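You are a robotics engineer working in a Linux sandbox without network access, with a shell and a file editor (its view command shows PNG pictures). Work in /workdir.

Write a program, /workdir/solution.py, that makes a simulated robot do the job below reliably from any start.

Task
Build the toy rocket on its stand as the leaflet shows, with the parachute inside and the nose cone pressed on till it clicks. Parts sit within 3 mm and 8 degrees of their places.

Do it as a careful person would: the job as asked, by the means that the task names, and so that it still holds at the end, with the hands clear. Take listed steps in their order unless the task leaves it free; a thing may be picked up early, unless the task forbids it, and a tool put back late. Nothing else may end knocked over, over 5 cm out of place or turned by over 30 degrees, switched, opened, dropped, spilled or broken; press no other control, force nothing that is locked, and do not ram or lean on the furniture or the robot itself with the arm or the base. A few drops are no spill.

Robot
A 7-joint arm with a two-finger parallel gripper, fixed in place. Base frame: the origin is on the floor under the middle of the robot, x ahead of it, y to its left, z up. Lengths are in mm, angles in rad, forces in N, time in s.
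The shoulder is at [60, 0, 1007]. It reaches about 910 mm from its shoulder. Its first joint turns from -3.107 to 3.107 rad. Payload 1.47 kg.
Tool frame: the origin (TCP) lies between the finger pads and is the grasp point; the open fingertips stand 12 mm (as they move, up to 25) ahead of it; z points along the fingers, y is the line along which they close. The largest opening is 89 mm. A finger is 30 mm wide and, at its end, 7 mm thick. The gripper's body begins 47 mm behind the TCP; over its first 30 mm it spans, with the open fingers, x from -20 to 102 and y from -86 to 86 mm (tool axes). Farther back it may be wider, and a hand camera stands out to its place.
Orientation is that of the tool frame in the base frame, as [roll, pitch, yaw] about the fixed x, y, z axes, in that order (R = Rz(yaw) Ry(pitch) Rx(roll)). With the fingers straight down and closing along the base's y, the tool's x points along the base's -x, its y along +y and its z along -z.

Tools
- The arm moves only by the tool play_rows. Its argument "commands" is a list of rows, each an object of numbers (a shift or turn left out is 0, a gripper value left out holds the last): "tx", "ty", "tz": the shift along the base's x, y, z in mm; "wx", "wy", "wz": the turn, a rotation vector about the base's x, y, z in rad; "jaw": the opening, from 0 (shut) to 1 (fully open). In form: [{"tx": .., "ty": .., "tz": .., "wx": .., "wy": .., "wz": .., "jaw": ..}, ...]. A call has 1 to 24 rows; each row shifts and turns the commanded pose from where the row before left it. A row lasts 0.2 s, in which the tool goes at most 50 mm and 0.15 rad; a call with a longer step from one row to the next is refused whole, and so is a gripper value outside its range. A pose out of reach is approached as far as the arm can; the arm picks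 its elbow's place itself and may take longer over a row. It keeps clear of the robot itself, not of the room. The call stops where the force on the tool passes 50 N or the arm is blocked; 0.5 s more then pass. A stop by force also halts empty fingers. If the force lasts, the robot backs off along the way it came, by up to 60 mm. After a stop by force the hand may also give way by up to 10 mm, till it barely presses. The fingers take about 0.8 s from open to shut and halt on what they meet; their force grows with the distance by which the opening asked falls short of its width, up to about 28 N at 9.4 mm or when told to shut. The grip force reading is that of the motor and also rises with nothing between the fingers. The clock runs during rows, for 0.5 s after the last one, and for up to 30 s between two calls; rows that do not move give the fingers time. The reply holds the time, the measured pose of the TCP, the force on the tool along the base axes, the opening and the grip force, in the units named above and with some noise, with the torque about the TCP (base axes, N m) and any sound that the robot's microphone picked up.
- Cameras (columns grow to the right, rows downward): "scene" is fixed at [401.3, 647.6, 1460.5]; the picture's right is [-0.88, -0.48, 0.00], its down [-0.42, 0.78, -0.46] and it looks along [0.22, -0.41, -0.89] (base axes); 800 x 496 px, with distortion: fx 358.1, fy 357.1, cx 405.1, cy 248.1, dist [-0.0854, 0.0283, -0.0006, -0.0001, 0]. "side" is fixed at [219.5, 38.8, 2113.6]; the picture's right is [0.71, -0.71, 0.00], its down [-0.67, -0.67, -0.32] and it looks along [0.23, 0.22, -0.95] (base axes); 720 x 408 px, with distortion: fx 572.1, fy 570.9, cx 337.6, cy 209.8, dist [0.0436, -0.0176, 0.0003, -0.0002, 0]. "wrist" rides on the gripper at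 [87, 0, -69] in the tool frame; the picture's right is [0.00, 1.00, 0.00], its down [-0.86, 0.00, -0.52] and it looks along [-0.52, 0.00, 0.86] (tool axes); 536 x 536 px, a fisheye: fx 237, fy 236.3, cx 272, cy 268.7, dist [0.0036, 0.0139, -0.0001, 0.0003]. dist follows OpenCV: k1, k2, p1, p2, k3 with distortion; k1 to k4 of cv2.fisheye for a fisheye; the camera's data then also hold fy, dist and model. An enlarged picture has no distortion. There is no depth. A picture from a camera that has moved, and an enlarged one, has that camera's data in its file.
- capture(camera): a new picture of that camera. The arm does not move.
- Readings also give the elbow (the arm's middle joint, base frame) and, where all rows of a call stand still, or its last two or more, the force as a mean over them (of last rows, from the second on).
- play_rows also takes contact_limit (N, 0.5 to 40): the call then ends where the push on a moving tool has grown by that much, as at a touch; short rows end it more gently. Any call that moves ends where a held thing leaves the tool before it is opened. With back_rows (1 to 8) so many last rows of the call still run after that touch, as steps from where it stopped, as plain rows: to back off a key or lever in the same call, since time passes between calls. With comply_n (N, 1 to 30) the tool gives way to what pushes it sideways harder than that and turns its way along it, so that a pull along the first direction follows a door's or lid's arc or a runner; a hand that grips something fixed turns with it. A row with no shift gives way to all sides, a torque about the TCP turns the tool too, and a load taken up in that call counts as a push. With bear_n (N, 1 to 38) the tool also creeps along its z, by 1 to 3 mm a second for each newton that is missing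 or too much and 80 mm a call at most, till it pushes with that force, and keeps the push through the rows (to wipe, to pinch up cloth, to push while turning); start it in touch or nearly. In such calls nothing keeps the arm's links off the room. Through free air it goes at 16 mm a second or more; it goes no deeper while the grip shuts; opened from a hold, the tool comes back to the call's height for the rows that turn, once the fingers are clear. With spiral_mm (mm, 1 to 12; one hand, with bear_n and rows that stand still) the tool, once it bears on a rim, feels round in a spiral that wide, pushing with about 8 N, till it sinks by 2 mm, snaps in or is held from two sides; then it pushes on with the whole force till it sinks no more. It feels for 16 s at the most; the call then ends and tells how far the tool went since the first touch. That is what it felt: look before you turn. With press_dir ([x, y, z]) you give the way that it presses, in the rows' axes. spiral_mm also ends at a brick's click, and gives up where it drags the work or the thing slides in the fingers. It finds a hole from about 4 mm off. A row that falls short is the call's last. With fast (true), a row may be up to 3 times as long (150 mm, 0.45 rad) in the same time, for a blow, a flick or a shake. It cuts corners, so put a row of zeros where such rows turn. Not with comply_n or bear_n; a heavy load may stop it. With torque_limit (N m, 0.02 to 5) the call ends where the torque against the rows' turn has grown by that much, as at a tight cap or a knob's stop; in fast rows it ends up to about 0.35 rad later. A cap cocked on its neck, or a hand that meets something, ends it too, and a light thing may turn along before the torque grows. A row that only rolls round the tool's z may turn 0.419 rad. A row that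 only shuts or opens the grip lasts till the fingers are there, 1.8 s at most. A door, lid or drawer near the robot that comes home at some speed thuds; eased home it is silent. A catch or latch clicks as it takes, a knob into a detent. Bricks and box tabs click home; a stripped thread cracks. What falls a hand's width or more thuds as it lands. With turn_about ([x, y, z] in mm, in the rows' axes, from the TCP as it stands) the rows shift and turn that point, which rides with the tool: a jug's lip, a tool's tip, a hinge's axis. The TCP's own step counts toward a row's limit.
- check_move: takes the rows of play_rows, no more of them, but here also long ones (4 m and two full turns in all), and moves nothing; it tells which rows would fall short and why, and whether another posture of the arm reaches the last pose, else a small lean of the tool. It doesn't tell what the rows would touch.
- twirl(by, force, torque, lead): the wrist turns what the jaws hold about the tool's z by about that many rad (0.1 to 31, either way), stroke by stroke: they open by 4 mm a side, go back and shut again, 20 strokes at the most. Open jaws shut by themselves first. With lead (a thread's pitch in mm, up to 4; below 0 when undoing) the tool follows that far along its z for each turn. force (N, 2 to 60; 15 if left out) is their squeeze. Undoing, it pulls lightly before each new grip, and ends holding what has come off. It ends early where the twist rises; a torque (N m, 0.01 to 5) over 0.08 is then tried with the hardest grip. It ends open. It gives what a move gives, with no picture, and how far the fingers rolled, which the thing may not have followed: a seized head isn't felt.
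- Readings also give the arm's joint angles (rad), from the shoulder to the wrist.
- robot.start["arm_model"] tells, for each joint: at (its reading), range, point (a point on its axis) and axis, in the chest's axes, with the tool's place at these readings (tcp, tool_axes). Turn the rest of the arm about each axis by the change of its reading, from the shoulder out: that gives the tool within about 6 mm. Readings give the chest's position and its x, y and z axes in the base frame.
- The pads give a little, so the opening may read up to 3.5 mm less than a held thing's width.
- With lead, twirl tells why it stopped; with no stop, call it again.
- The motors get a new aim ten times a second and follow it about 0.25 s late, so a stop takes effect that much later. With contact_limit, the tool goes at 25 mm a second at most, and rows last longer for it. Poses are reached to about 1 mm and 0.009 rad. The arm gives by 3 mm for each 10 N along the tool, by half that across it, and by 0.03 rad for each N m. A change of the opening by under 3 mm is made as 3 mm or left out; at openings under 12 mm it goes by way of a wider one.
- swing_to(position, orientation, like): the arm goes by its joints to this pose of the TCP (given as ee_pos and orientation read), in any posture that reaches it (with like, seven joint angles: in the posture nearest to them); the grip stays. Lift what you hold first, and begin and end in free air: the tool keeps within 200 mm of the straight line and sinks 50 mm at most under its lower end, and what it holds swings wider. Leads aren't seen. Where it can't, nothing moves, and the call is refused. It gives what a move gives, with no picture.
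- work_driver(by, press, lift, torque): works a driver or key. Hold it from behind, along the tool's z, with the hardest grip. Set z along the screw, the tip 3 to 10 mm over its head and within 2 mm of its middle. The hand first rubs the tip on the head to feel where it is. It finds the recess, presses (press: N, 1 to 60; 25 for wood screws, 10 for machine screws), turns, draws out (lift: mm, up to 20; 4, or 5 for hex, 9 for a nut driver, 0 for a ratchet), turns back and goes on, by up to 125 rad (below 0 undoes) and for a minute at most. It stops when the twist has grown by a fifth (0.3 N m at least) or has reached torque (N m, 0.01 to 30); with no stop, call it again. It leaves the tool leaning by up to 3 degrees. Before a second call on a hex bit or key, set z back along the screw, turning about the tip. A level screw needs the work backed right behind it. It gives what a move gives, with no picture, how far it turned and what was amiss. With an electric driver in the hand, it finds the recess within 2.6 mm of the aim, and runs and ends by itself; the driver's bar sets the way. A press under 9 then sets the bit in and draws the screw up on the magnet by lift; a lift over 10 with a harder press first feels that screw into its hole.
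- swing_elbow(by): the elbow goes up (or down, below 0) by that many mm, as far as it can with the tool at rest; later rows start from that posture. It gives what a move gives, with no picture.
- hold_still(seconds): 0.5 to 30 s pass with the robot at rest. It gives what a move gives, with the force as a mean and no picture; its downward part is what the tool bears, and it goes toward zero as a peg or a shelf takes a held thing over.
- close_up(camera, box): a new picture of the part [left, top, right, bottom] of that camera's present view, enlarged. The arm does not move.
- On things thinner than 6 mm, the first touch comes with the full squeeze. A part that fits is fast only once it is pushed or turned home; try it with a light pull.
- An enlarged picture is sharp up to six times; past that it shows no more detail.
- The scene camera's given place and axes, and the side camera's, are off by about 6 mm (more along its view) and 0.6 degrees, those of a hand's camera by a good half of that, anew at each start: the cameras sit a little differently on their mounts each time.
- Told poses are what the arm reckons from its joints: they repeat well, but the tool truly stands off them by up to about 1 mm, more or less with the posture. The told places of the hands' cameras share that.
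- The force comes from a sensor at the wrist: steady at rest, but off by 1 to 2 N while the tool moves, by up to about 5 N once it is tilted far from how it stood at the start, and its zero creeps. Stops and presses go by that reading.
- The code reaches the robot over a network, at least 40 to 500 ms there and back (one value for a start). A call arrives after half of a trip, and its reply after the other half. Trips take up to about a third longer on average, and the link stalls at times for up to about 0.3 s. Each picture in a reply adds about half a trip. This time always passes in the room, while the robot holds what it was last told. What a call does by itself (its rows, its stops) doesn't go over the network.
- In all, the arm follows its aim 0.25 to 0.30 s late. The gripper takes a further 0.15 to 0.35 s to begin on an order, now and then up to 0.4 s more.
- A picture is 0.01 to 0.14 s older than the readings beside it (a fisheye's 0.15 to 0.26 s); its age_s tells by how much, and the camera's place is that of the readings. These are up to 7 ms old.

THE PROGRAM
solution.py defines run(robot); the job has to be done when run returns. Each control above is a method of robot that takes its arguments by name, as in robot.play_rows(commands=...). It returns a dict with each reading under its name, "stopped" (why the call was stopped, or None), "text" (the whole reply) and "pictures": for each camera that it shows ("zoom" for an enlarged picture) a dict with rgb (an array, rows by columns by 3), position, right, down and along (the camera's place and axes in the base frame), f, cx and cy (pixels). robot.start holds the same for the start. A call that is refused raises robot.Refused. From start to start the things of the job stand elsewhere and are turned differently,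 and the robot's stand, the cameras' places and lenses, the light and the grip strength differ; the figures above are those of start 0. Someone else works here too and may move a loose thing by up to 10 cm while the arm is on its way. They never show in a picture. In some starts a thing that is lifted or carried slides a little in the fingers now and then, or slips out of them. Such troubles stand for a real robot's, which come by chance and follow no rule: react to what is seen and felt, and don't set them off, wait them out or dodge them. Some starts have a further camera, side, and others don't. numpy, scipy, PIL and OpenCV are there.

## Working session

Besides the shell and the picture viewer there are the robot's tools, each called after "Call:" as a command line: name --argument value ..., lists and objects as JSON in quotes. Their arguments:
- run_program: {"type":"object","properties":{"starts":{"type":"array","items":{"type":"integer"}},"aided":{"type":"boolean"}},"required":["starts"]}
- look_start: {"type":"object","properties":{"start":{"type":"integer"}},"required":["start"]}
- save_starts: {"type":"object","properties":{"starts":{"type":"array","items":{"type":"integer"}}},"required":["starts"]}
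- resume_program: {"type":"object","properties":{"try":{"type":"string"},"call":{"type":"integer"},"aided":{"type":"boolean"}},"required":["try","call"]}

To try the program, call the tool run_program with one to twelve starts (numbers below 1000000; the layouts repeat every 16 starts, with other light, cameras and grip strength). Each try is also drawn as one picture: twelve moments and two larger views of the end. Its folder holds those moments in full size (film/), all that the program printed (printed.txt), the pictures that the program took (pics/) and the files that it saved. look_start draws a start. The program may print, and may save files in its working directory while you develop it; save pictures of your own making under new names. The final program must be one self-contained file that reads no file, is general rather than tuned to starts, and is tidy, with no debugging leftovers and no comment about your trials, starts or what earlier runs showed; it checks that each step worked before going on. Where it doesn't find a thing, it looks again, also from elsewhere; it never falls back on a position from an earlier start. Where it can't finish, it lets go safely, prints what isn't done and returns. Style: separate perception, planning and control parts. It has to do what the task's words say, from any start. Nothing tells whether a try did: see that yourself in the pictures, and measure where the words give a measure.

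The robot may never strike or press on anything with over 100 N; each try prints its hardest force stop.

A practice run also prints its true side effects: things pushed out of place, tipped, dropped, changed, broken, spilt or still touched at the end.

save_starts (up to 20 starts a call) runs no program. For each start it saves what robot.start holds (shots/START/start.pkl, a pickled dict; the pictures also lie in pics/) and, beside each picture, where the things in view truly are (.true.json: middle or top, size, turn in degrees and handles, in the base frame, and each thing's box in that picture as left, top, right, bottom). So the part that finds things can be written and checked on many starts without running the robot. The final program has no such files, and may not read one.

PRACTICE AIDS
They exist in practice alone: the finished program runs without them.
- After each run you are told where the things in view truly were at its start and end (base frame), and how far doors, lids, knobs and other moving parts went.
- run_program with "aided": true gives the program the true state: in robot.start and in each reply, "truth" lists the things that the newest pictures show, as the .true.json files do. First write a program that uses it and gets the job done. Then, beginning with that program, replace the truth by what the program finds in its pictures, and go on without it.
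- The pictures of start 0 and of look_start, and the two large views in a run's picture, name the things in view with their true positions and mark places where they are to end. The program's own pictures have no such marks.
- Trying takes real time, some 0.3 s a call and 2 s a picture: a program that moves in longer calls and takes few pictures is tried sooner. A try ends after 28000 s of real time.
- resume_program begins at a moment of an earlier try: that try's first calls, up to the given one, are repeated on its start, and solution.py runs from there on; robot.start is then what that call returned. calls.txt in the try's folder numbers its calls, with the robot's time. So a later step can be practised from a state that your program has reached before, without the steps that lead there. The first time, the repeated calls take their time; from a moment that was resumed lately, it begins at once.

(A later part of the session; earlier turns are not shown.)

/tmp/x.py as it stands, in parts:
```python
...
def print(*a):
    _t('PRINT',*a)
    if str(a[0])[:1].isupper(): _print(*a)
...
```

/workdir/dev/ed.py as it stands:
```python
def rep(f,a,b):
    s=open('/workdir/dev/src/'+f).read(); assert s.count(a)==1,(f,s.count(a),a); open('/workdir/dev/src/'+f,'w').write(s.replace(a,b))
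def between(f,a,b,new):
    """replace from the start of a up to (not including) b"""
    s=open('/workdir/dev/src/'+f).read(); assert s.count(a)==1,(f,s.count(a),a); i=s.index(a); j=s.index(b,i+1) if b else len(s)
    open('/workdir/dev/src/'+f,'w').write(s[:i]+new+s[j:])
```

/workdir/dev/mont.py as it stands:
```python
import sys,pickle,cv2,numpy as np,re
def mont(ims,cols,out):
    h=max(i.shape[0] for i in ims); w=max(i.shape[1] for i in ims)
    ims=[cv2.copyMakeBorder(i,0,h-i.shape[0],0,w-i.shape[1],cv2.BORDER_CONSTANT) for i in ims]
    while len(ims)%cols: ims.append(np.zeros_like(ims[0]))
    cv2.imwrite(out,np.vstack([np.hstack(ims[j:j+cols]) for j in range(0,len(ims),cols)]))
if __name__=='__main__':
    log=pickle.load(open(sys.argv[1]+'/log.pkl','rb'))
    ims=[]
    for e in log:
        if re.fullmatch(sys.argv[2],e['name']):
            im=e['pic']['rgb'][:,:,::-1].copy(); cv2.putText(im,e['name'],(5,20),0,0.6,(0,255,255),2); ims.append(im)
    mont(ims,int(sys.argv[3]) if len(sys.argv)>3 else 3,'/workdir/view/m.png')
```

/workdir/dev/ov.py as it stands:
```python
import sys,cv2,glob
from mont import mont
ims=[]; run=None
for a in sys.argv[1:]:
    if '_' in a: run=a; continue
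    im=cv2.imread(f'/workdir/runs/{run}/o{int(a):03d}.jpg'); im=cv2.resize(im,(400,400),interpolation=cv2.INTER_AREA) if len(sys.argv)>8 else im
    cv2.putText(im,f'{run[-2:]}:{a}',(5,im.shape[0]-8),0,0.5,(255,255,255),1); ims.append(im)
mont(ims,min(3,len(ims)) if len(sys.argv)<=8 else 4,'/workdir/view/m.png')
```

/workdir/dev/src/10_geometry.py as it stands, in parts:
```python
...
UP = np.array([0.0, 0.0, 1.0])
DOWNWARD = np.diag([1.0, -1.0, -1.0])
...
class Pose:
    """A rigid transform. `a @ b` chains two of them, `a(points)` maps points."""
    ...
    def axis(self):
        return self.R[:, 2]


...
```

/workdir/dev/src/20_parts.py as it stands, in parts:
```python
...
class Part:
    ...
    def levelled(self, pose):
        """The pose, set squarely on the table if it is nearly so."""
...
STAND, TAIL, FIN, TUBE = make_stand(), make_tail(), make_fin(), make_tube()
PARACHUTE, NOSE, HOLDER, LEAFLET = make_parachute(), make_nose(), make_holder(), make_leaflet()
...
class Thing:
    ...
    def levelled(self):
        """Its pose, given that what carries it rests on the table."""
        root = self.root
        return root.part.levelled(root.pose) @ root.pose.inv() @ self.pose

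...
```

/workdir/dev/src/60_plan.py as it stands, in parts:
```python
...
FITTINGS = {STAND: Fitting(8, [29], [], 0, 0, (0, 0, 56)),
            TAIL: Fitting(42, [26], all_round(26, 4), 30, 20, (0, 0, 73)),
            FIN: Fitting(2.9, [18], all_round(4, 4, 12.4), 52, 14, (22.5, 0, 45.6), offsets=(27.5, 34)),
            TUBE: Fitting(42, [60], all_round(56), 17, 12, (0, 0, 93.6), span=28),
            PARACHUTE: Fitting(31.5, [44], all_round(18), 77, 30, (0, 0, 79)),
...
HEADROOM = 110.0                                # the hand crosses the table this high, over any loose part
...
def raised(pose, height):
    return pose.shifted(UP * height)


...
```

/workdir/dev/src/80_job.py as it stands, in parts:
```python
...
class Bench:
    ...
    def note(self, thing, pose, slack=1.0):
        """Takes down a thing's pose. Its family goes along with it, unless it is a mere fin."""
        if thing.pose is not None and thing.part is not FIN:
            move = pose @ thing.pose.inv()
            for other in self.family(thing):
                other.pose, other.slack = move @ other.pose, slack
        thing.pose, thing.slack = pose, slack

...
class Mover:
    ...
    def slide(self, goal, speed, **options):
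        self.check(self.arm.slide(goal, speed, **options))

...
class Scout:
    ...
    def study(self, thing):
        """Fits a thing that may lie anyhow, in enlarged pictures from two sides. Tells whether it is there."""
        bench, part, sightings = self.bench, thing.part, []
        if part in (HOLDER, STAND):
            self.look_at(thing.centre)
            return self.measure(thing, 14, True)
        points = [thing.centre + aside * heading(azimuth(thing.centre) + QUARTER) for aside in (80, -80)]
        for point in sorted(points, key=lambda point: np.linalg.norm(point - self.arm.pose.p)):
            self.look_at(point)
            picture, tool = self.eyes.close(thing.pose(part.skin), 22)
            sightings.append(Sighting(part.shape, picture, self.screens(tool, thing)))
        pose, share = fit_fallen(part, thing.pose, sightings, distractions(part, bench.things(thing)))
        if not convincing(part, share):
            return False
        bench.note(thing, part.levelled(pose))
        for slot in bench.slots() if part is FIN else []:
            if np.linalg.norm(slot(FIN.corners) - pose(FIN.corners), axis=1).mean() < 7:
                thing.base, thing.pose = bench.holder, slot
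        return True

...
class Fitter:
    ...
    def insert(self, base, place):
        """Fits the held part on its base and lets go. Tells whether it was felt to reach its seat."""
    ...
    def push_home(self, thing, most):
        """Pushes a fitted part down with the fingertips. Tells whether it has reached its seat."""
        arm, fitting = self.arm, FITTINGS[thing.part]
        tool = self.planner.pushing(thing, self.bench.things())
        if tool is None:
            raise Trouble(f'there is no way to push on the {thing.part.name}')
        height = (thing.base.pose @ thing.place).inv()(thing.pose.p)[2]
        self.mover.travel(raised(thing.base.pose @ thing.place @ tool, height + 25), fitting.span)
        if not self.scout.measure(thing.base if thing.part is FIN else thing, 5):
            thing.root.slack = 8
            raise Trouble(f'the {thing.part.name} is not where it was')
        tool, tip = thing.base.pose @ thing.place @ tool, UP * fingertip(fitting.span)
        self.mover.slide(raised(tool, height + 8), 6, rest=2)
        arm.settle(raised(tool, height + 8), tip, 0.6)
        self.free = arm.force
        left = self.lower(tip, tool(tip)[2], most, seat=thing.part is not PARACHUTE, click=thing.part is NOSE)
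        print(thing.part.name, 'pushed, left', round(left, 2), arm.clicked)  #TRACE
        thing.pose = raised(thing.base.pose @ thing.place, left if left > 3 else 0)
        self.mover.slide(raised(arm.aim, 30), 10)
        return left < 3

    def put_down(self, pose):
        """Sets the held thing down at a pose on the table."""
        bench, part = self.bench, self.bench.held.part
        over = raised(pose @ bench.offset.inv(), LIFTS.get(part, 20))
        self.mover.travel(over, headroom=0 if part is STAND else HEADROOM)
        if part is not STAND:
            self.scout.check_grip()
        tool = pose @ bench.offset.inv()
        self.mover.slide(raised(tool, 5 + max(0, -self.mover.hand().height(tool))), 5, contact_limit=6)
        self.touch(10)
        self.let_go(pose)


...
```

Call:
run_program --starts '[68,69,70,71,72,73,74,75]'

```text
start 68: the program ran to its end; ended at 639 s after 388 calls; force stops 0; side effects: none; picture: runs/032_start68/film.png
truly, at the start (base frame, mm): rocket stand middle [393.0, -195.0, 768.0], turned -71.0 degrees; tail section middle [361.0, -52.0, 776.0], turned -68.0 degrees; rocket fin middle [443.0, -475.0, 778.0], turned -56.0 degrees; rocket fin middle [496.0, -439.0, 778.0], turned -56.0 degrees; rocket fin middle [489.0, -544.0, 778.0], turned -56.0 degrees; rocket fin middle [543.0, -509.0, 778.0], turned -56.0 degrees; body tube middle [568.0, -165.0, 787.0], turned 9.0 degrees; rolled parachute middle [525.0, 22.0, 771.0], turned -4.0 degrees; nose cone middle [610.0, -40.0, 760.0], turned 84.0 degrees
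truly, at the end (base frame, mm): rocket stand middle [393.0, -195.0, 768.0], turned -71.0 degrees; tail section middle [393.0, -195.0, 802.0], turned -71.0 degrees; rocket fin middle [405.0, -230.0, 796.0], turned -71.0 degrees; rocket fin middle [428.0, -183.0, 796.0], turned 19.0 degrees; rocket fin middle [359.0, -207.0, 795.0], turned -161.0 degrees; rocket fin middle [382.0, -161.0, 795.0], turned 109.0 degrees; body tube middle [394.0, -195.0, 869.0], turned 13.0 degrees; rolled parachute middle [391.0, -194.0, 871.0], turned -47.0 degrees; nose cone middle [394.0, -195.0, 942.0], turned -123.0 degrees; fin holder middle [492.0, -491.0, 752.0], turned -56.0 degrees
Trying again: the tail section is not where it was
Trying again: the fin is not where it was
Trying again: the body tube is not where it was
Trying again: the parachute is not where it was
Trying again: the nose cone is not where it was
The rocket is built.

start 69: the program ran to its end; ended at 920 s after 531 calls; force stops 0; side effects: none; picture: runs/032_start69/film.png
truly, at the start (base frame, mm): rocket stand middle [474.0, 331.0, 768.0], turned -142.0 degrees; tail section middle [383.0, 604.0, 776.0], turned 114.0 degrees; rocket fin middle [516.0, 25.0, 778.0], turned -25.0 degrees; rocket fin middle [542.0, 83.0, 778.0], turned -25.0 degrees; rocket fin middle [592.0, -10.0, 778.0], turned -25.0 degrees; rocket fin middle [619.0, 49.0, 778.0], turned -25.0 degrees; body tube middle [407.0, 464.0, 787.0], turned 100.0 degrees; rolled parachute middle [662.0, 252.0, 771.0], turned 134.0 degrees; nose cone middle [365.0, 262.0, 759.0], turned 131.0 degrees; fin holder middle [566.0, 37.0, 752.0], turned -25.0 degrees
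truly, at the end (base frame, mm): rocket stand middle [474.0, 331.0, 768.0], turned -142.0 degrees; tail section middle [474.0, 331.0, 802.0], turned 38.0 degrees; rocket fin middle [502.0, 353.0, 795.0], turned 38.0 degrees; rocket fin middle [452.0, 360.0, 795.0], turned 128.0 degrees; rocket fin middle [496.0, 303.0, 795.0], turned -52.0 degrees; rocket fin middle [445.0, 309.0, 795.0], turned -142.0 degrees; body tube middle [474.0, 331.0, 869.0], turned 92.0 degrees; rolled parachute middle [476.0, 331.0, 871.0], turned 157.0 degrees; nose cone middle [474.0, 331.0, 942.0], turned -144.0 degrees; leaflet middle [655.0, 480.0, 873.0], turned -47.0 degrees; fin holder middle [566.0, 37.0, 752.0], turned -25.0 degrees
Trying again: the tail section is not where it was
Trying again: the fin is not where it was
Trying again: the body tube is not where it was
Trying again: a move was stopped: stopped in row 3: the held thing left the tool; the commanded pose is now the measured one
Trying again: the parachute is not where it was
Trying again: the parachute could not be gripped where it was
Trying again: the parachute could not be gripped where it was
Trying again: the parachute could not be gripped where it was
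Trying again: the parachute could not be gripped where it was
Trying again: the nose cone is not where it was
The rocket is built.

start 70: the program ran to its end; ended at 954 s after 583 calls; force stops 0; side effects: none; picture: runs/032_start70/film.png
truly, at the start (base frame, mm): rocket stand middle [535.0, 245.0, 768.0], turned 148.0 degrees; tail section middle [471.0, 84.0, 776.0], turned -137.0 degrees; rocket fin middle [678.0, 51.0, 778.0], turned -11.0 degrees; rocket fin middle [690.0, 113.0, 778.0], turned -11.0 degrees; rocket fin middle [760.0, 35.0, 778.0], turned -11.0 degrees; rocket fin middle [772.0, 97.0, 778.0], turned -11.0 degrees; body tube middle [351.0, 206.0, 787.0], turned 96.0 degrees; rolled parachute middle [472.0, 382.0, 771.0], turned 97.0 degrees; nose cone middle [405.0, 495.0, 760.0], turned -36.0 degrees
truly, at the end (base frame, mm): rocket stand middle [535.0, 245.0, 768.0], turned 148.0 degrees; tail section middle [535.0, 245.0, 802.0], turned -122.0 degrees; rocket fin middle [554.0, 275.0, 795.0], turned 58.0 degrees; rocket fin middle [566.0, 225.0, 795.0], turned -32.0 degrees; rocket fin middle [504.0, 264.0, 795.0], turned 148.0 degrees; rocket fin middle [516.0, 214.0, 795.0], turned -122.0 degrees; body tube middle [535.0, 245.0, 869.0], turned 79.0 degrees; rolled parachute middle [533.0, 244.0, 871.0], turned 72.0 degrees; nose cone middle [535.0, 245.0, 942.0], turned -161.0 degrees; fin holder middle [724.0, 74.0, 752.0], turned -11.0 degrees
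Trying again: the tail section is not where it was
Trying again: the fin is not where it was
Trying again: the fin slipped out of the fingers
Trying again: the body tube is not where it was
Trying again: a move was stopped: stopped in row 4: the held thing left the tool; the commanded pose is now the measured one
Trying again: the parachute is not where it was
Trying again: the parachute could not be gripped where it was
Trying again: the parachute is not where it was
Trying again: the nose cone is not where it was
The rocket is built.

start 71: the program ran to its end; ended at 761 s after 488 calls; force stops 0; side effects: none; picture: runs/032_start71/film.png
truly, at the start (base frame, mm): rocket stand middle [587.0, 165.0, 768.0], turned -86.0 degrees; tail section middle [544.0, 9.0, 776.0], turned 71.0 degrees; rocket fin middle [647.0, -25.0, 778.0], turned -44.0 degrees; rocket fin middle [691.0, 21.0, 778.0], turned -44.0 degrees; rocket fin middle [708.0, -83.0, 778.0], turned -44.0 degrees; rocket fin middle [752.0, -37.0, 778.0], turned -44.0 degrees; body tube middle [469.0, 344.0, 787.0], turned 5.0 degrees; rolled parachute middle [378.0, 217.0, 771.0], turned -100.0 degrees; nose cone middle [648.0, 343.0, 759.0], turned 42.0 degrees
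truly, at the end (base frame, mm): rocket stand middle [587.0, 165.0, 768.0], turned -86.0 degrees; tail section middle [586.0, 165.0, 802.0], turned 94.0 degrees; rocket fin middle [623.0, 168.0, 795.0], turned 4.0 degrees; rocket fin middle [584.0, 201.0, 795.0], turned 94.0 degrees; rocket fin middle [589.0, 129.0, 795.0], turned -86.0 degrees; rocket fin middle [550.0, 163.0, 795.0], turned -176.0 degrees; body tube middle [587.0, 165.0, 869.0], turned -7.0 degrees; rolled parachute middle [585.0, 166.0, 871.0], turned -129.0 degrees; nose cone middle [587.0, 165.0, 942.0], turned 102.0 degrees; fin holder middle [699.0, -31.0, 752.0], turned -43.0 degrees
Trying again: there is no free way
Trying again: the body tube is not where it was
Trying again: a move was stopped: stopped in row 4: the held thing left the tool; the commanded pose is now the measured one
Trying again: a move was stopped: stopped in row 4: the held thing left the tool; the commanded pose is now the measured one
Trying again: the parachute is not where it was
Trying again: the nose cone is not where it was
Trying again: the nose cone has slid in the fingers
Trying again: the nose cone has slid in the fingers
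The rocket is built.

start 72: the program ran to its end; ended at 1276 s after 659 calls; force stops 0; side effects: none; picture: runs/032_start72/film.png
truly, at the start (base frame, mm): rocket stand middle [653.0, 223.0, 768.0], turned -50.0 degrees; tail section middle [552.0, 112.0, 776.0], turned 66.0 degrees; rocket fin middle [641.0, -9.0, 778.0], turned -65.0 degrees; rocket fin middle [699.0, 18.0, 778.0], turned -65.0 degrees; rocket fin middle [676.0, -85.0, 778.0], turned -65.0 degrees; rocket fin middle [734.0, -59.0, 778.0], turned -65.0 degrees; body tube middle [553.0, 378.0, 787.0], turned 175.0 degrees; rolled parachute middle [315.0, 397.0, 771.0], turned -139.0 degrees; nose cone middle [383.0, 253.0, 759.0], turned -44.0 degrees; fin holder middle [687.0, -33.0, 752.0], turned -65.0 degrees
truly, at the end (base frame, mm): rocket stand middle [653.0, 223.0, 768.0], turned -49.0 degrees; tail section middle [653.0, 223.0, 802.0], turned -49.0 degrees; rocket fin middle [677.0, 196.0, 795.0], turned -49.0 degrees; rocket fin middle [680.0, 247.0, 796.0], turned 41.0 degrees; rocket fin middle [629.0, 250.0, 795.0], turned 131.0 degrees; rocket fin middle [625.0, 199.0, 795.0], turned -139.0 degrees; body tube middle [653.0, 223.0, 869.0], turned 159.0 degrees; rolled parachute middle [655.0, 224.0, 871.0], turned -159.0 degrees; nose cone middle [653.0, 223.0, 942.0], turned -140.0 degrees; fin holder middle [686.0, -33.0, 752.0], turned -65.0 degrees
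Trying again: the tail section is not where it was
Trying again: the tail section slipped out of the fingers
Trying again: the tail section slipped out of the fingers
Trying again: there is no free way
Trying again: the fin slipped out of the fingers
Trying again: the fin has slid in the fingers
Trying again: the fin is not where it was
Trying again: the body tube is not where it was
Trying again: the parachute is not where it was
Trying again: the nose cone is not where it was
The rocket is built.

start 73: the program ran to its end; ended at 1138 s after 854 calls; force stops 0; side effects: rocket fin2 on the floor; picture: runs/032_start73/film.png
truly, at the start (base frame, mm): rocket stand middle [598.0, 228.0, 768.0], turned -166.0 degrees; tail section middle [311.0, 374.0, 776.0], turned 8.0 degrees; rocket fin middle [722.0, 44.0, 778.0], turned -60.0 degrees; rocket fin middle [777.0, 76.0, 778.0], turned -60.0 degrees; rocket fin middle [763.0, -29.0, 778.0], turned -60.0 degrees; rocket fin middle [819.0, 3.0, 778.0], turned -60.0 degrees; body tube middle [357.0, 438.0, 787.0], turned -126.0 degrees; rolled parachute middle [492.0, 553.0, 771.0], turned 12.0 degrees; nose cone middle [511.0, 361.0, 759.0], turned -85.0 degrees
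truly, at the end (base frame, mm): rocket stand middle [598.0, 228.0, 768.0], turned -166.0 degrees; tail section middle [598.0, 228.0, 802.0], turned -165.0 degrees; rocket fin middle [588.0, 263.0, 796.0], turned 105.0 degrees; rocket fin middle [607.0, 193.0, 795.0], turned -75.0 degrees; rocket fin middle [122.0, 365.0, 3.0], turned -178.0 degrees; rocket fin middle [563.0, 219.0, 795.0], turned -167.0 degrees; body tube middle [357.0, 438.0, 787.0], turned -126.0 degrees; rolled parachute middle [492.0, 553.0, 771.0], turned 12.0 degrees; nose cone middle [511.0, 361.0, 759.0], turned -85.0 degrees
Trying again: the tail section is not where it was
Trying again: the fin is not where it was
Trying again: the fin slipped out of the fingers
Trying again: the fin slipped out of the fingers
Trying again: the fin was not found
Trying again: the fin was not found
Trying again: the fin was not found
Trying again: the fin was not found
Trying again: the fin was not found
Trying again: the fin was not found
Trying again: the fin was not found
Trying again: the fin was not found
Trying again: the fin was not found
Trying again: the fin was not found
Trying again: the fin was not found
Trying again: the fin was not found
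Trying again: the fin was not found
Trying again: the fin was not found
Trying again: the fin was not found
Trying again: the fin was not found
Trying again: the fin was not found
Trying again: the fin was not found
Trying again: the fin was not found
Trying again: the fin was not found
Trying again: the fin was not found
Trying again: the fin was not found
Trying again: the fin was not found
Trying again: the fin was not found
Trying again: the fin was not found
Trying again: the fin was not found
Giving up: the fin was not found
Not fitted: fin, body tube, parachute, nose cone

start 74: the program ran to its end; ended at 808 s after 456 calls; force stops 0; side effects: none; picture: runs/032_start74/film.png
truly, at the start (base frame, mm): rocket stand middle [405.0, 414.0, 768.0], turned -115.0 degrees; tail section middle [261.0, 459.0, 776.0], turned -151.0 degrees; rocket fin middle [633.0, 332.0, 778.0], turned -62.0 degrees; rocket fin middle [690.0, 361.0, 778.0], turned -62.0 degrees; rocket fin middle [672.0, 257.0, 778.0], turned -62.0 degrees; rocket fin middle [728.0, 287.0, 778.0], turned -62.0 degrees; body tube middle [317.0, 573.0, 787.0], turned -154.0 degrees; rolled parachute middle [598.0, 215.0, 771.0], turned 100.0 degrees; nose cone middle [569.0, 415.0, 759.0], turned 161.0 degrees; fin holder middle [680.0, 310.0, 752.0], turned -62.0 degrees; leaflet middle [700.0, 640.0, 873.0], turned -45.0 degrees
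truly, at the end (base frame, mm): rocket stand middle [405.0, 414.0, 768.0], turned -115.0 degrees; tail section middle [405.0, 413.0, 802.0], turned 155.0 degrees; rocket fin middle [421.0, 446.0, 796.0], turned 65.0 degrees; rocket fin middle [373.0, 429.0, 795.0], turned 155.0 degrees; rocket fin middle [438.0, 398.0, 795.0], turned -25.0 degrees; rocket fin middle [390.0, 381.0, 795.0], turned -115.0 degrees; body tube middle [405.0, 414.0, 869.0], turned -179.0 degrees; rolled parachute middle [406.0, 415.0, 871.0], turned 119.0 degrees; nose cone middle [405.0, 414.0, 942.0], turned 159.0 degrees
Trying again: the tail section is not where it was
Trying again: the fin is not where it was
Trying again: the body tube is not where it was
Trying again: the parachute is not where it was
Trying again: there is no free way
The rocket is built.

start 75: the program ran to its end; ended at 741 s after 450 calls; force stops 0; side effects: none; picture: runs/032_start75/film.png
truly, at the start (base frame, mm): rocket stand middle [416.0, 213.0, 768.0], turned -36.0 degrees; tail section middle [328.0, 385.0, 776.0], turned 163.0 degrees; rocket fin middle [579.0, 47.0, 778.0], turned -38.0 degrees; rocket fin middle [618.0, 98.0, 778.0], turned -38.0 degrees; rocket fin middle [646.0, -4.0, 778.0], turned -38.0 degrees; rocket fin middle [685.0, 46.0, 778.0], turned -38.0 degrees; body tube middle [516.0, 322.0, 787.0], turned 118.0 degrees; rolled parachute middle [256.0, 250.0, 771.0], turned 16.0 degrees; nose cone middle [457.0, 395.0, 759.0], turned 172.0 degrees; fin holder middle [631.0, 47.0, 752.0], turned -38.0 degrees
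truly, at the end (base frame, mm): rocket stand middle [417.0, 213.0, 768.0], turned -36.0 degrees; tail section middle [417.0, 213.0, 802.0], turned 144.0 degrees; rocket fin middle [438.0, 242.0, 795.0], turned 54.0 degrees; rocket fin middle [446.0, 192.0, 795.0], turned -36.0 degrees; rocket fin middle [388.0, 235.0, 795.0], turned 144.0 degrees; rocket fin middle [395.0, 184.0, 795.0], turned -126.0 degrees; body tube middle [417.0, 214.0, 869.0], turned 112.0 degrees; rolled parachute middle [416.0, 216.0, 871.0], turned -10.0 degrees; nose cone middle [417.0, 214.0, 942.0], turned -77.0 degrees; fin holder middle [630.0, 47.0, 752.0], turned -38.0 degrees; leaflet middle [722.0, 465.0, 873.0], turned -43.0 degrees
Trying again: the tail section is not where it was
Trying again: the fin is not where it was
Trying again: the body tube is not where it was
Trying again: a move was stopped: stopped in row 3: the held thing left the tool; the commanded pose is now the measured one
Trying again: a move was stopped: stopped in row 3: the held thing left the tool; the commanded pose is now the measured one
Trying again: the parachute is not where it was
Trying again: the nose cone is not where it was
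The rocket is built.
```

```bash
cd /workdir/runs && for n in $(grep -n "PRINT.*slipped out" 032_start73/trace.txt | cut -d: -f1); do sed -n "$((n-9)),$((n))p" 032_start73/trace.txt | cut -c1-210 | sed 's/ q \[.*\] |/ |/'; echo; done; n=$(grep -n "PRINT.*left the tool" 032_start69/trace.txt | head -1 | cut -d: -f1); sed -n "$((n-14)),$((n+1))p" 032_start69/trace.txt | cut -c1-200 | sed 's/ q \[.*\] |/ |/'; echo; n=$(grep -n "MISLED parachute" 032_start69/trace.txt | head -1 | cut -d: -f1); sed -n "$((n-4)),$((n+110))p" 032_start69/trace.txt | grep -v "^#\|>> travel" | cut -c1-150 | head -40
```

```text
#168 t264 play_rows 11 [2.4, -4.0, -44.8] {'contact_limit': 6}  -> [767.9, -37.2, 794.3] F [0.1, 0.1, 0.3] w 25.2 | 
#169 t266 play_rows 1 [0.0, 0.0, 0.0]  [0.0] -> [767.9, -37.2, 794.3] F [0.0, 0.1, 0.3] w 2.9 | 
#170 t268 play_rows 6 [-0.0, -0.0, 30.0]   -> [767.9, -37.4, 824.0] F [-0.1, 0.2, 0.1] w 2.9 | 
>> insert tail section
>> travel
#171 t270 play_rows 6 [0.0, 0.0, 75.0]   -> [767.4, -37.3, 898.8] F [-0.2, 0.2, 0.2] w 2.9 | 
#172 t274 play_rows 16 [-71.0, 199.1, 16.9]   -> [696.6, 161.6, 915.4] F [-0.3, 0.5, 0.1] w 2.9 | 
#173 t276 play_rows 15 [-115.7, 127.4, 6.2]   -> [636.2, 239.5, 920.2] F [-0.1, 0.5, 0.2] w 0.0 | stopped in row 8: the held thing left the tool; the commanded pose is now
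#174 t277 hold_stil 0 [0.0, 0.0, 0.0] {'seconds': 1.0}  -> [636.1, 239.5, 920.2] F [-0.1, 0.4, 0.2] w 0.0 | 
PRINT Trying again: the fin slipped out of the fingers

PRINT   touch [448.3 259.2 765.2] [-0.2  0.3  1.5]
#269 t433 play_rows 1 [0.0, 0.0, 0.0]  [0.0] -> [448.3, 258.1, 765.7] F [-2.0, -3.4, 1.6] w 47.5 | 
#270 t435 play_rows 6 [0.5, -1.5, 29.9]   -> [449.0, 257.4, 795.2] F [-1.6, -2.1, -1.5] w 47.5 | 
>> park
>> put_down
>> travel
#271 t438 play_rows 8 [0.0, -0.0, 175.0]   -> [448.7, 257.7, 970.1] F [-1.5, -2.3, -1.6] w 47.5 | 
#272 t441 play_rows 23 [0.2, 25.0, -0.0]   -> [393.7, 416.6, 918.6] F [-0.5, 0.5, 0.0] w 34.1 | heard: thud stopped in row 15: the held thing left the tool; the commanded 
#273 t443 hold_stil 0 [0.0, 0.0, 0.0] {'seconds': 1.0}  -> [393.7, 416.7, 918.8] F [-0.5, 0.4, -0.0] w 0.0 | heard: thud, thud, thud
PRINT Trying again: the fin slipped out of the fingers

PRINT   press 2.94 [-2.  -1.6 12. ]
#325 t523 play_rows 4 [-0.3, -0.2, -2.0]   -> [473.5, 332.2, 942.5] F [-2.9, -2.1, 14.6] w 28.5 | 
PRINT   press 2.64 [-2.8 -2.  14.8]
#326 t524 play_rows 4 [-0.4, -0.3, -2.0]   -> [473.3, 332.1, 942.4] F [-2.8, -2.3, 17.2] w 28.8 | 
PRINT   press 2.54 [-2.6 -2.1 17.4]
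#327 t526 play_rows 4 [-0.4, -0.3, -2.0]   -> [473.2, 332.2, 942.4] F [-2.7, -2.6, 19.6] w 28.8 | 
PRINT   press 2.54 [-2.6 -2.5 19.9]
#328 t529 play_rows 4 [-0.4, -0.4, -2.0]   -> [474.3, 331.0, 939.5] F [-2.2, -2.9, 21.2] w 38.4 | 
PRINT   press -0.36 [-2.1 -2.7 21.4]
#329 t531 play_rows 4 [-0.3, -0.4, -2.0]   -> [474.3, 331.4, 941.7] F [-1.6, -3.0, 21.8] w 27.3 | 
PRINT   press 1.84 [-1.4 -2.8 22. ]
#330 t533 play_rows 5 [0.0, 0.0, 9.4]   -> [473.4, 331.3, 942.1] F [0.5, -1.0, 10.2] w 26.1 | 
PRINT body tube pushed, left 1.84 False
#331 t534 play_rows 4 [0.0, 0.0, 30.0]   -> [470.5, 330.0, 961.8] F [-0.2, 0.0, -0.2] w 28.5 | stopped in row 3: the held thing left the tool; the commanded pose
PRINT Trying again: a move was stopped: stopped in row 3: the held thing left the tool; the commanded pose is now the measured one
#332 t536 play_rows 5 [-0.0, 0.0, 30.0] {'contact_limit': 10}  -> [470.4, 329.7, 992.2] F [-0.3, -0.1, -0.2] w 28.5 | 

  view o087 fin h 0.90/0.6 stand 0.64/0.4 nose  0.43/0.1 parac 0.77/1.0
  fit o088 parachute share 0.95 at [662.1, 253.2, 740.2] yaw -0.0 axis [-0.001, -0.0, 1.0] moved [-2.9, -1.8, 0.2]
MISLED parachute [-25.3, -81.7, 0.0]
  grip para S 0/0 r602
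>> pick parachute
  fit o089 parachute share 0.00 at [633.5, 171.4, 740.0] yaw -0.0 axis [0.0, 0.0, 1.0] moved [-3.2, 0.0, 0.0]
PRINT Trying again: the parachute is not where it was
>> advance parachute body tube
>> park
>> fetch parachute body tube
>> inspect parachute
  view o090 fin h 0.94/0.9 stand 0.80/0.6 nose  0.13/0.0 parac -0.01/1.0
  fit o091 parachute share 0.02 at [650.7, 184.1, 740.0] yaw -0.0 axis [-0.0, -0.0, 1.0] moved [13.9, 12.6, -0.0]
>> locate parachute
  view o092 fin h 0.94/0.9 stand 0.80/0.6 nose  0.14/0.0 parac -0.01/1.0
  search parachute 0.56U[670.0, 265.0] 0.52L[665.0, 260.0] 0.26L[631.0, 63.0]
>> study parachute
  fit o093 parachute share 0.88 at [662.1, 253.4, 739.9] yaw 0.0 axis [0.0, -0.0, 1.0] moved [-7.9, -11.6, -0.1]
  fallen o094 parachute share 0.92 centre [662.1, 252.5, 774.0] up [-0.0, 0.0, -1.0] 8s
>> nudge parachute
PRINT Trying again: the parachute could not be gripped where it was
>> advance parachute body tube
>> park
>> fetch parachute body tube
>> locate parachute
  view o096 fin h 0.90/0.7 stand 0.70/0.3 nose  -0.00/0.0
  search parachute 0.71U[676.0, 235.0] 0.48L[675.0, 230.0] 0.37L[544.0, 105.0]
>> study parachute
  fit o097 parachute share 0.93 at [674.6, 230.7, 740.0] yaw 0.0 axis [0.0, -0.0, 1.0] moved [-1.4, -4.3, -0.0]
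  fallen o098 parachute share 0.94 centre [674.6, 230.6, 772.6] up [0.0, -0.0, -1.0] 9s
>> inspect parachute
  view o100 fin h 0.90/0.7 stand 0.70/0.3 nose  0.12/0.0 parac 0.78/1.0
  fit o101 parachute share 0.93 at [675.0, 230.8, 803.6] yaw 162.9 axis [-0.001, -0.001, -1.0] moved [0.3, 0.2, -0.1]
>> nudge parachute
PRINT Trying again: the parachute could not be gripped where it was
>> advance parachute body tube
>> park
>> fetch parachute body tube
>> locate parachute
  view o102 fin h 0.92/0.7 stand 0.74/0.4 nose  0.60/0.2
```

```bash
cd /workdir/runs && python3 - <<'EOF'
import glob,re
for f in sorted(glob.glob('032_start*/trace.txt')):
    seq=[];on=False
    for l in open(f):
        if l.startswith('>> push_home'): seq=[];on=True
        m=re.match(r'PRINT   press (-?[\d.]+) \[(.*)\]',l)
        if m and on: seq.append('%s/%.0f'%(m[1],float(m[2].split()[2])))
        m=re.match(r'PRINT (.*) pushed',l)
        if m:
            on=False
            if m[1] in('body tube','tail section'): print(f[9:11],m[1][:4],' '.join(seq)[:150])
EOF
sed -n 128,135p ../dev/src/20_parts.py; grep -n "def finger_setback" -A32 ../dev/src/20_parts.py | cut -d- -f2-; sed -n 1,128p ../dev/src/70_arm.py | grep -n "def play" -A48 | cut -d- -f2-
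```

```text
68 tail 1.4/3 1.4/7
68 body 2.39/4 2.29/7
69 tail 1.1/0 1.0/3 1.0/6
69 body 2.64/4 2.64/7 2.94/9 2.94/12 2.64/15 2.54/17 2.54/20 -0.36/21 1.84/22
69 body 2.62/3 2.62/6 2.62/9 2.52/12 2.32/14
70 tail 1.04/0 1.04/4 1.04/7
70 body 2.62/4 2.82/6 2.72/8 2.72/11 2.72/14 2.62/17 2.62/19 2.62/22 2.52/25 2.22/27
70 body 2.6/3 2.6/6 2.5/8
71 tail 1.31/0 1.21/4 1.21/7
71 body 3.08/4 3.08/7 3.18/10 3.18/12 3.08/15 3.08/18 2.98/20 2.98/22 0.88/24 2.28/28
71 body 3.09/3 3.09/6 2.89/8 2.89/11 2.79/14 2.69/17 2.7/19 2.6/22 2.5/24
71 body 2.66/4 2.66/6 2.66/8 2.66/11 2.56/14 2.56/17 2.56/19 2.46/22
72 tail 0.96/1 0.96/4 0.86/7
72 body 2.35/3 2.45/5
73 tail 1.11/1 1.01/4 1.01/7
74 tail 1.21/1 1.21/4 1.21/8
74 body 2.76/4 2.66/6 2.66/9 2.66/12 2.66/14 1.97/17 2.57/19 2.47/22
75 tail 0.86/1 0.76/4 0.76/9
75 body 2.7/4 2.7/7 3.1/10 3.1/13 3.0/17 3.0/20 2.9/23 1.8/25 2.9/28 1.8/29 1.7/33
75 body 2.72/4 2.72/7 2.72/10 2.62/13 2.62/16 2.52/20 2.52/23 2.72/25 2.62/29 2.52/32 2.52/35 2.42/38
75 body 2.89/4 2.99/8 2.99/11 2.89/14 2.89/17 2.49/19


def make_tube():
    shape = Shape().ring(21, 0.5, 60).ring(21, 18.3, 60).ring(21, 83.5, 60).ring(21, 94.6, 80)
    shape.ring(17.8, 94.4, 80).ring(17.8, 83.4, 50).flank([(21, 0.5), (21, 94.6)], 2.0)
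    shape.turned_solid([(0, 0), (20.9, 0), (20.9, 94.6), (17.9, 94.4), (17.9, 18), (0, 18)], 24)
    return Part('body tube', shape, [Solid.cylinder(21, 0, 95)], 'white', 0, [((1, 0, 0), 21)])

184:def finger_setback(width):
    """The fingers swing on links, so their tips draw back as they open."""
    return 55 - math.sqrt(55 ** 2 - (width / 2 - 9.16) ** 2)


def fingertip(width):
    return 23.2 - finger_setback(width)


def hand_shape(width):
    """The fingers' outline and the faces of the hand that block the camera's view (tool frame)."""
    shape, back = Shape(), finger_setback(width)
    for side in (-1, 1):
        finger = Pose(np.diag([1, side, 1]), (0, side * width / 2, -back))
        for a, b in (((16.25, 2.2, 21.16), (16.25, 6.6, 21.16)), ((16.25, 6.88, 18), (16.25, 6.88, 7)),
                     ((8.26, 13.83, 10), (8.26, 13.83, -12)), ((8.26, 9, 12.15), (8.26, 13.3, 12.15)),
                     ((12, -0.06, 22.35), (-12, -0.06, 22.35)), ((-14.2, -0.06, 20), (-14.2, -0.06, -10))):
            shape.line(finger(a), finger(b), 0.6)
        for x, y, z in (((-14.1, 14.1), (0.05, 1.6), (-13, 22.2)), ((-16.1, 16.1), (1.6, 6.8), (-15, 21.1)),
                        ((-8.2, 8.2), (6.8, 13.7), (-15, 12)), ((-16, 16), (1.6, 26), (-50, -15))):
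            shape.box(x, side * (width / 2 + np.array(y)), np.array(z) - back)
    return shape.box((-20, 22), (-52, 52), (-90, -46))


def hand_solids(width):
    """The fingers, and the rest of the hand with the wrist (tool frame)."""
    tip, half = fingertip(width), width / 2
    fingers, rest = [], []
    for side in (-1, 1):
        def span(a, b):
            return sorted((side * a, side * b))
        fingers.append(Solid((-16.3, 16.3), span(half, half + 7), (tip - 38, tip)))
        fingers.append(Solid((-9, 9), span(half + 7, half + 14), (tip - 38, tip - 10)))
76:    def play(self, poses, opening=None, rest=1, **options):
        """Runs through the poses, one a row. Returns why it was stopped, or None."""
        rows, last = [], self.aim
        for pose in poses:
            step = np.r_[pose.p - last.p, turn_vector(pose.R @ last.R.T)]
            count = max(1, math.ceil(np.linalg.norm(step[:3]) / 49), math.ceil(np.linalg.norm(step[3:]) / 0.148))
            rows += [dict(zip(('tx', 'ty', 'tz', 'wx', 'wy', 'wz'), (step / count).tolist())) for _ in range(count)]
            last = pose
        if opening is not None:
            rows[0]['jaw'] = jaw(opening)
        rows += [{'tx': 0.0}] * rest
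        size = math.ceil(len(rows) / math.ceil(len(rows) / 24))
        for k in range(0, len(rows), size):
            stopped = self.call('play_rows', commands=rows[k:k + size], **options)
            if not stopped and OUT_OF_REACH in self.reading['text']:
                stopped = OUT_OF_REACH
            if stopped:
                self.aim = self.pose
                return stopped
        self.aim = last
        return None

    def slide(self, goal, speed, **options):
        """A short straight move at `speed` mm a row."""
        count = max(1, math.ceil(np.linalg.norm(goal.p - self.aim.p) / speed),
                    math.ceil(np.linalg.norm(turn_vector(goal.R @ self.aim.R.T)) / 0.08))
        return self.play([self.aim.between(goal, (k + 1) / count) for k in range(count)], **options)

    def settle(self, goal, point, tolerance):
        """Nudges the tool till a point of the tool frame stands right over its place at `goal`.

        The joints move in steps that are worth most of a millimetre, so this takes a few tries.
        """
        for attempt in range(4):
            error = goal(point) - self.pose(point)
            if math.hypot(error[0], error[1]) < tolerance * (1 + 0.25 * attempt) and abs(error[2]) < 1.2:
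                return
            wobble = UP * 0.5 * (-1) ** attempt
            self.play([self.aim.shifted(0.7 * error * [1, 1, 0.6] + wobble)], rest=2)

    def set_jaws(self, opening):
        self.call('play_rows', commands=[{'jaw': jaw(opening)}])

    def wait(self, seconds=0.5):
        self.call('hold_still', seconds=seconds)

    def swing(self, pose, joints):
        """Goes to a pose by the joints, into the posture given."""
        stopped = self.call('swing_to', position=pose.p.tolist(), like=joints.tolist(),
```

```bash
cd /workdir/dev && cat > /tmp/e.py <<'EOF'
import sys; sys.path.insert(0,'/workdir/dev')
from ed import rep
rep('60_plan.py','(0, 0, 93.6), span=28','(0, 0, 95.8), span=28')
rep('60_plan.py','30, 20, (0, 0, 73))','30, 20, (0, 0, 73.6))')
rep('80_job.py','''        self.mover.slide(raised(arm.aim, 30), 10)
        return left < 3
''','''        clear = raised(arm.aim, 30)
        if arm.slide(clear, 10):        # the robot may take the pushed part for a held one that it loses, and stop
            self.mover.slide(clear, 10)
        return left < 3
''')
rep('80_job.py','''        bench.note(thing, part.levelled(pose))
''','''        if part is PARACHUTE and pose.axis[2] < -0.3:       # its two ends are alike
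            pose = pose @ Pose(DOWNWARD, UP * 63.8)
        bench.note(thing, part.levelled(pose))
''')
rep('80_job.py','''        """Sets the held thing down at a pose on the table."""
''','''        """Sets the held thing down at a pose on the table. What is heavy or only pinched is carried low."""
''')
rep('80_job.py','headroom=0 if part is STAND else HEADROOM','headroom=0 if part is STAND or bench.grip.by_edges else HEADROOM')
EOF
python3 /tmp/e.py; awk 'length>120' src/*.py; cd ../runs; n=$(grep -n "MISLED parachute" 032_start70/trace.txt | head -1 | cut -d: -f1); sed -n "$((n)),$((n+150))p" 032_start70/trace.txt | grep  "fit o\|fallen\|grip\|PRINT T" | cut -c1-150 | head -14; echo; grep -n "nose cone has slid" -B4 032_start71/trace.txt | grep -v "^[0-9]*-#\|>>" | cut -c1-150;  grep "grip nose" 032_start71/trace.txt; grep "no free way" -B4 032_start7[124]/trace.txt | cut -c1-110 | grep -v "#"
```

```text
  grip para S 0/0 r646
  fit o106 parachute share 0.02 at [554.7, 410.8, 740.0] yaw -0.0 axis [-0.0, 0.0, 1.0] moved [-5.5, 2.1, 0.0]
PRINT Trying again: the parachute is not where it was
  fit o108 parachute share 0.00 at [558.3, 400.7, 740.0] yaw -0.0 axis [0.0, -0.0, 1.0] moved [-1.8, -7.9, 0.0]
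  fit o110 parachute share 0.78 at [471.9, 382.5, 739.8] yaw -0.0 axis [-0.0, -0.001, 1.0] moved [-2.1, 0.5, -0.2]
  fallen o111 parachute share 0.81 centre [471.7, 381.9, 773.3] up [-0.0, -0.0, -1.0] 13s
PRINT Trying again: the parachute could not be gripped where it was
  fit o114 parachute share 0.84 at [453.7, 399.4, 739.9] yaw 0.0 axis [-0.0, 0.0, 1.0] moved [1.7, -1.6, -0.1]
  fallen o115 parachute share 0.88 centre [453.9, 399.4, 771.2] up [0.01, -0.01, 1.0] 15s
  fit o118 parachute share 0.95 at [453.7, 399.6, 740.1] yaw 0.0 axis [-0.001, 0.0, 1.0] moved [-0.2, 0.2, 0.1]
  grip para S 0/0 r561
  fit o119 parachute share 0.00 at [453.8, 404.8, 740.0] yaw 0.0 axis [-0.0, 0.0, 1.0] moved [0.1, 5.2, -0.0]
PRINT Trying again: the parachute is not where it was
  fit o121 parachute share 0.10 at [467.7, 414.6, 740.0] yaw 0.0 axis [-0.0, 0.0, 1.0] moved [14.0, 15.0, 0.0]

757-  held o104 nose cone share 0.84 slid [0.88, -0.02, -0.21] turn [0.0, 0.027, -0.001]
759-  held o105 nose cone share 0.49 slid [4.13, -0.12, -5.47] turn [0.001, 0.223, -0.017]
761:PRINT Trying again: the nose cone has slid in the fingers
--
769-  held o106 nose cone share 0.65 slid [-1.13, -0.06, 3.13] turn [0.001, 0.092, 0.004]
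770:PRINT Trying again: the nose cone has slid in the fingers
  grip nose S 4/96 r605
  grip nose S 3/102 r681
  grip nose S 31/66 r458
032_start71/trace.txt-  grip fin S 0/0 r760
032_start71/trace.txt->> pick fin
032_start71/trace.txt->> travel
032_start71/trace.txt:PRINT Trying again: there is no free way
--
032_start72/trace.txt-  grip fin S 0/0 r738
032_start72/trace.txt->> pick fin
032_start72/trace.txt->> travel
032_start72/trace.txt:PRINT Trying again: there is no free way
--
032_start74/trace.txt-  grip nose S 40/60 r692
032_start74/trace.txt->> pick nose cone
032_start74/trace.txt->> travel
032_start74/trace.txt:PRINT Trying again: there is no free way
```

```bash
cd /workdir/dev && sed -n 755,800p ../runs/032_start71/trace.txt | grep -v "^#\|>> travel" | cut -c1-130 | head -24; python3 ov.py 032_start71 104 105 106 107
```

```text
  held o104 nose cone share 0.84 slid [0.88, -0.02, -0.21] turn [0.0, 0.027, -0.001]
  held o105 nose cone share 0.49 slid [4.13, -0.12, -5.47] turn [0.001, 0.223, -0.017]
PRINT Trying again: the nose cone has slid in the fingers
>> advance nose cone body tube
>> park
>> put_down
  held o106 nose cone share 0.65 slid [-1.13, -0.06, 3.13] turn [0.001, 0.092, 0.004]
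PRINT Trying again: the nose cone has slid in the fingers
>> advance nose cone body tube
>> park
>> put_down
  held o107 nose cone share 0.71 slid [0.17, 0.02, 0.14] turn [-0.0, 0.013, 0.002]
PRINT   touch [451.5 274.7 778.9] [0. 0. 0.]
PRINT   touch [451.8 274.7 777.8] [-0.1 -0.2  0.8]
PRINT   touch [451.8 274.7 777.8] [-0.9 -0.6  2.9]
>> fetch nose cone body tube
>> inspect nose cone
  view o108 stand 0.88/0.5 nose  0.37/1.0
  fit o109 nose cone share 0.97 at [463.4, 287.0, 762.6] yaw -140.4 axis [-0.802, -0.586, -0.12] moved [-16.5, -9.1, -2.0]
  grip nose S 31/66 r458
>> pick nose cone
  fit o110 nose cone share 0.93 at [463.2, 286.7, 763.5] yaw -140.4 axis [-0.802, -0.585, -0.119] moved [-0.2, -0.2, -1.0]
```

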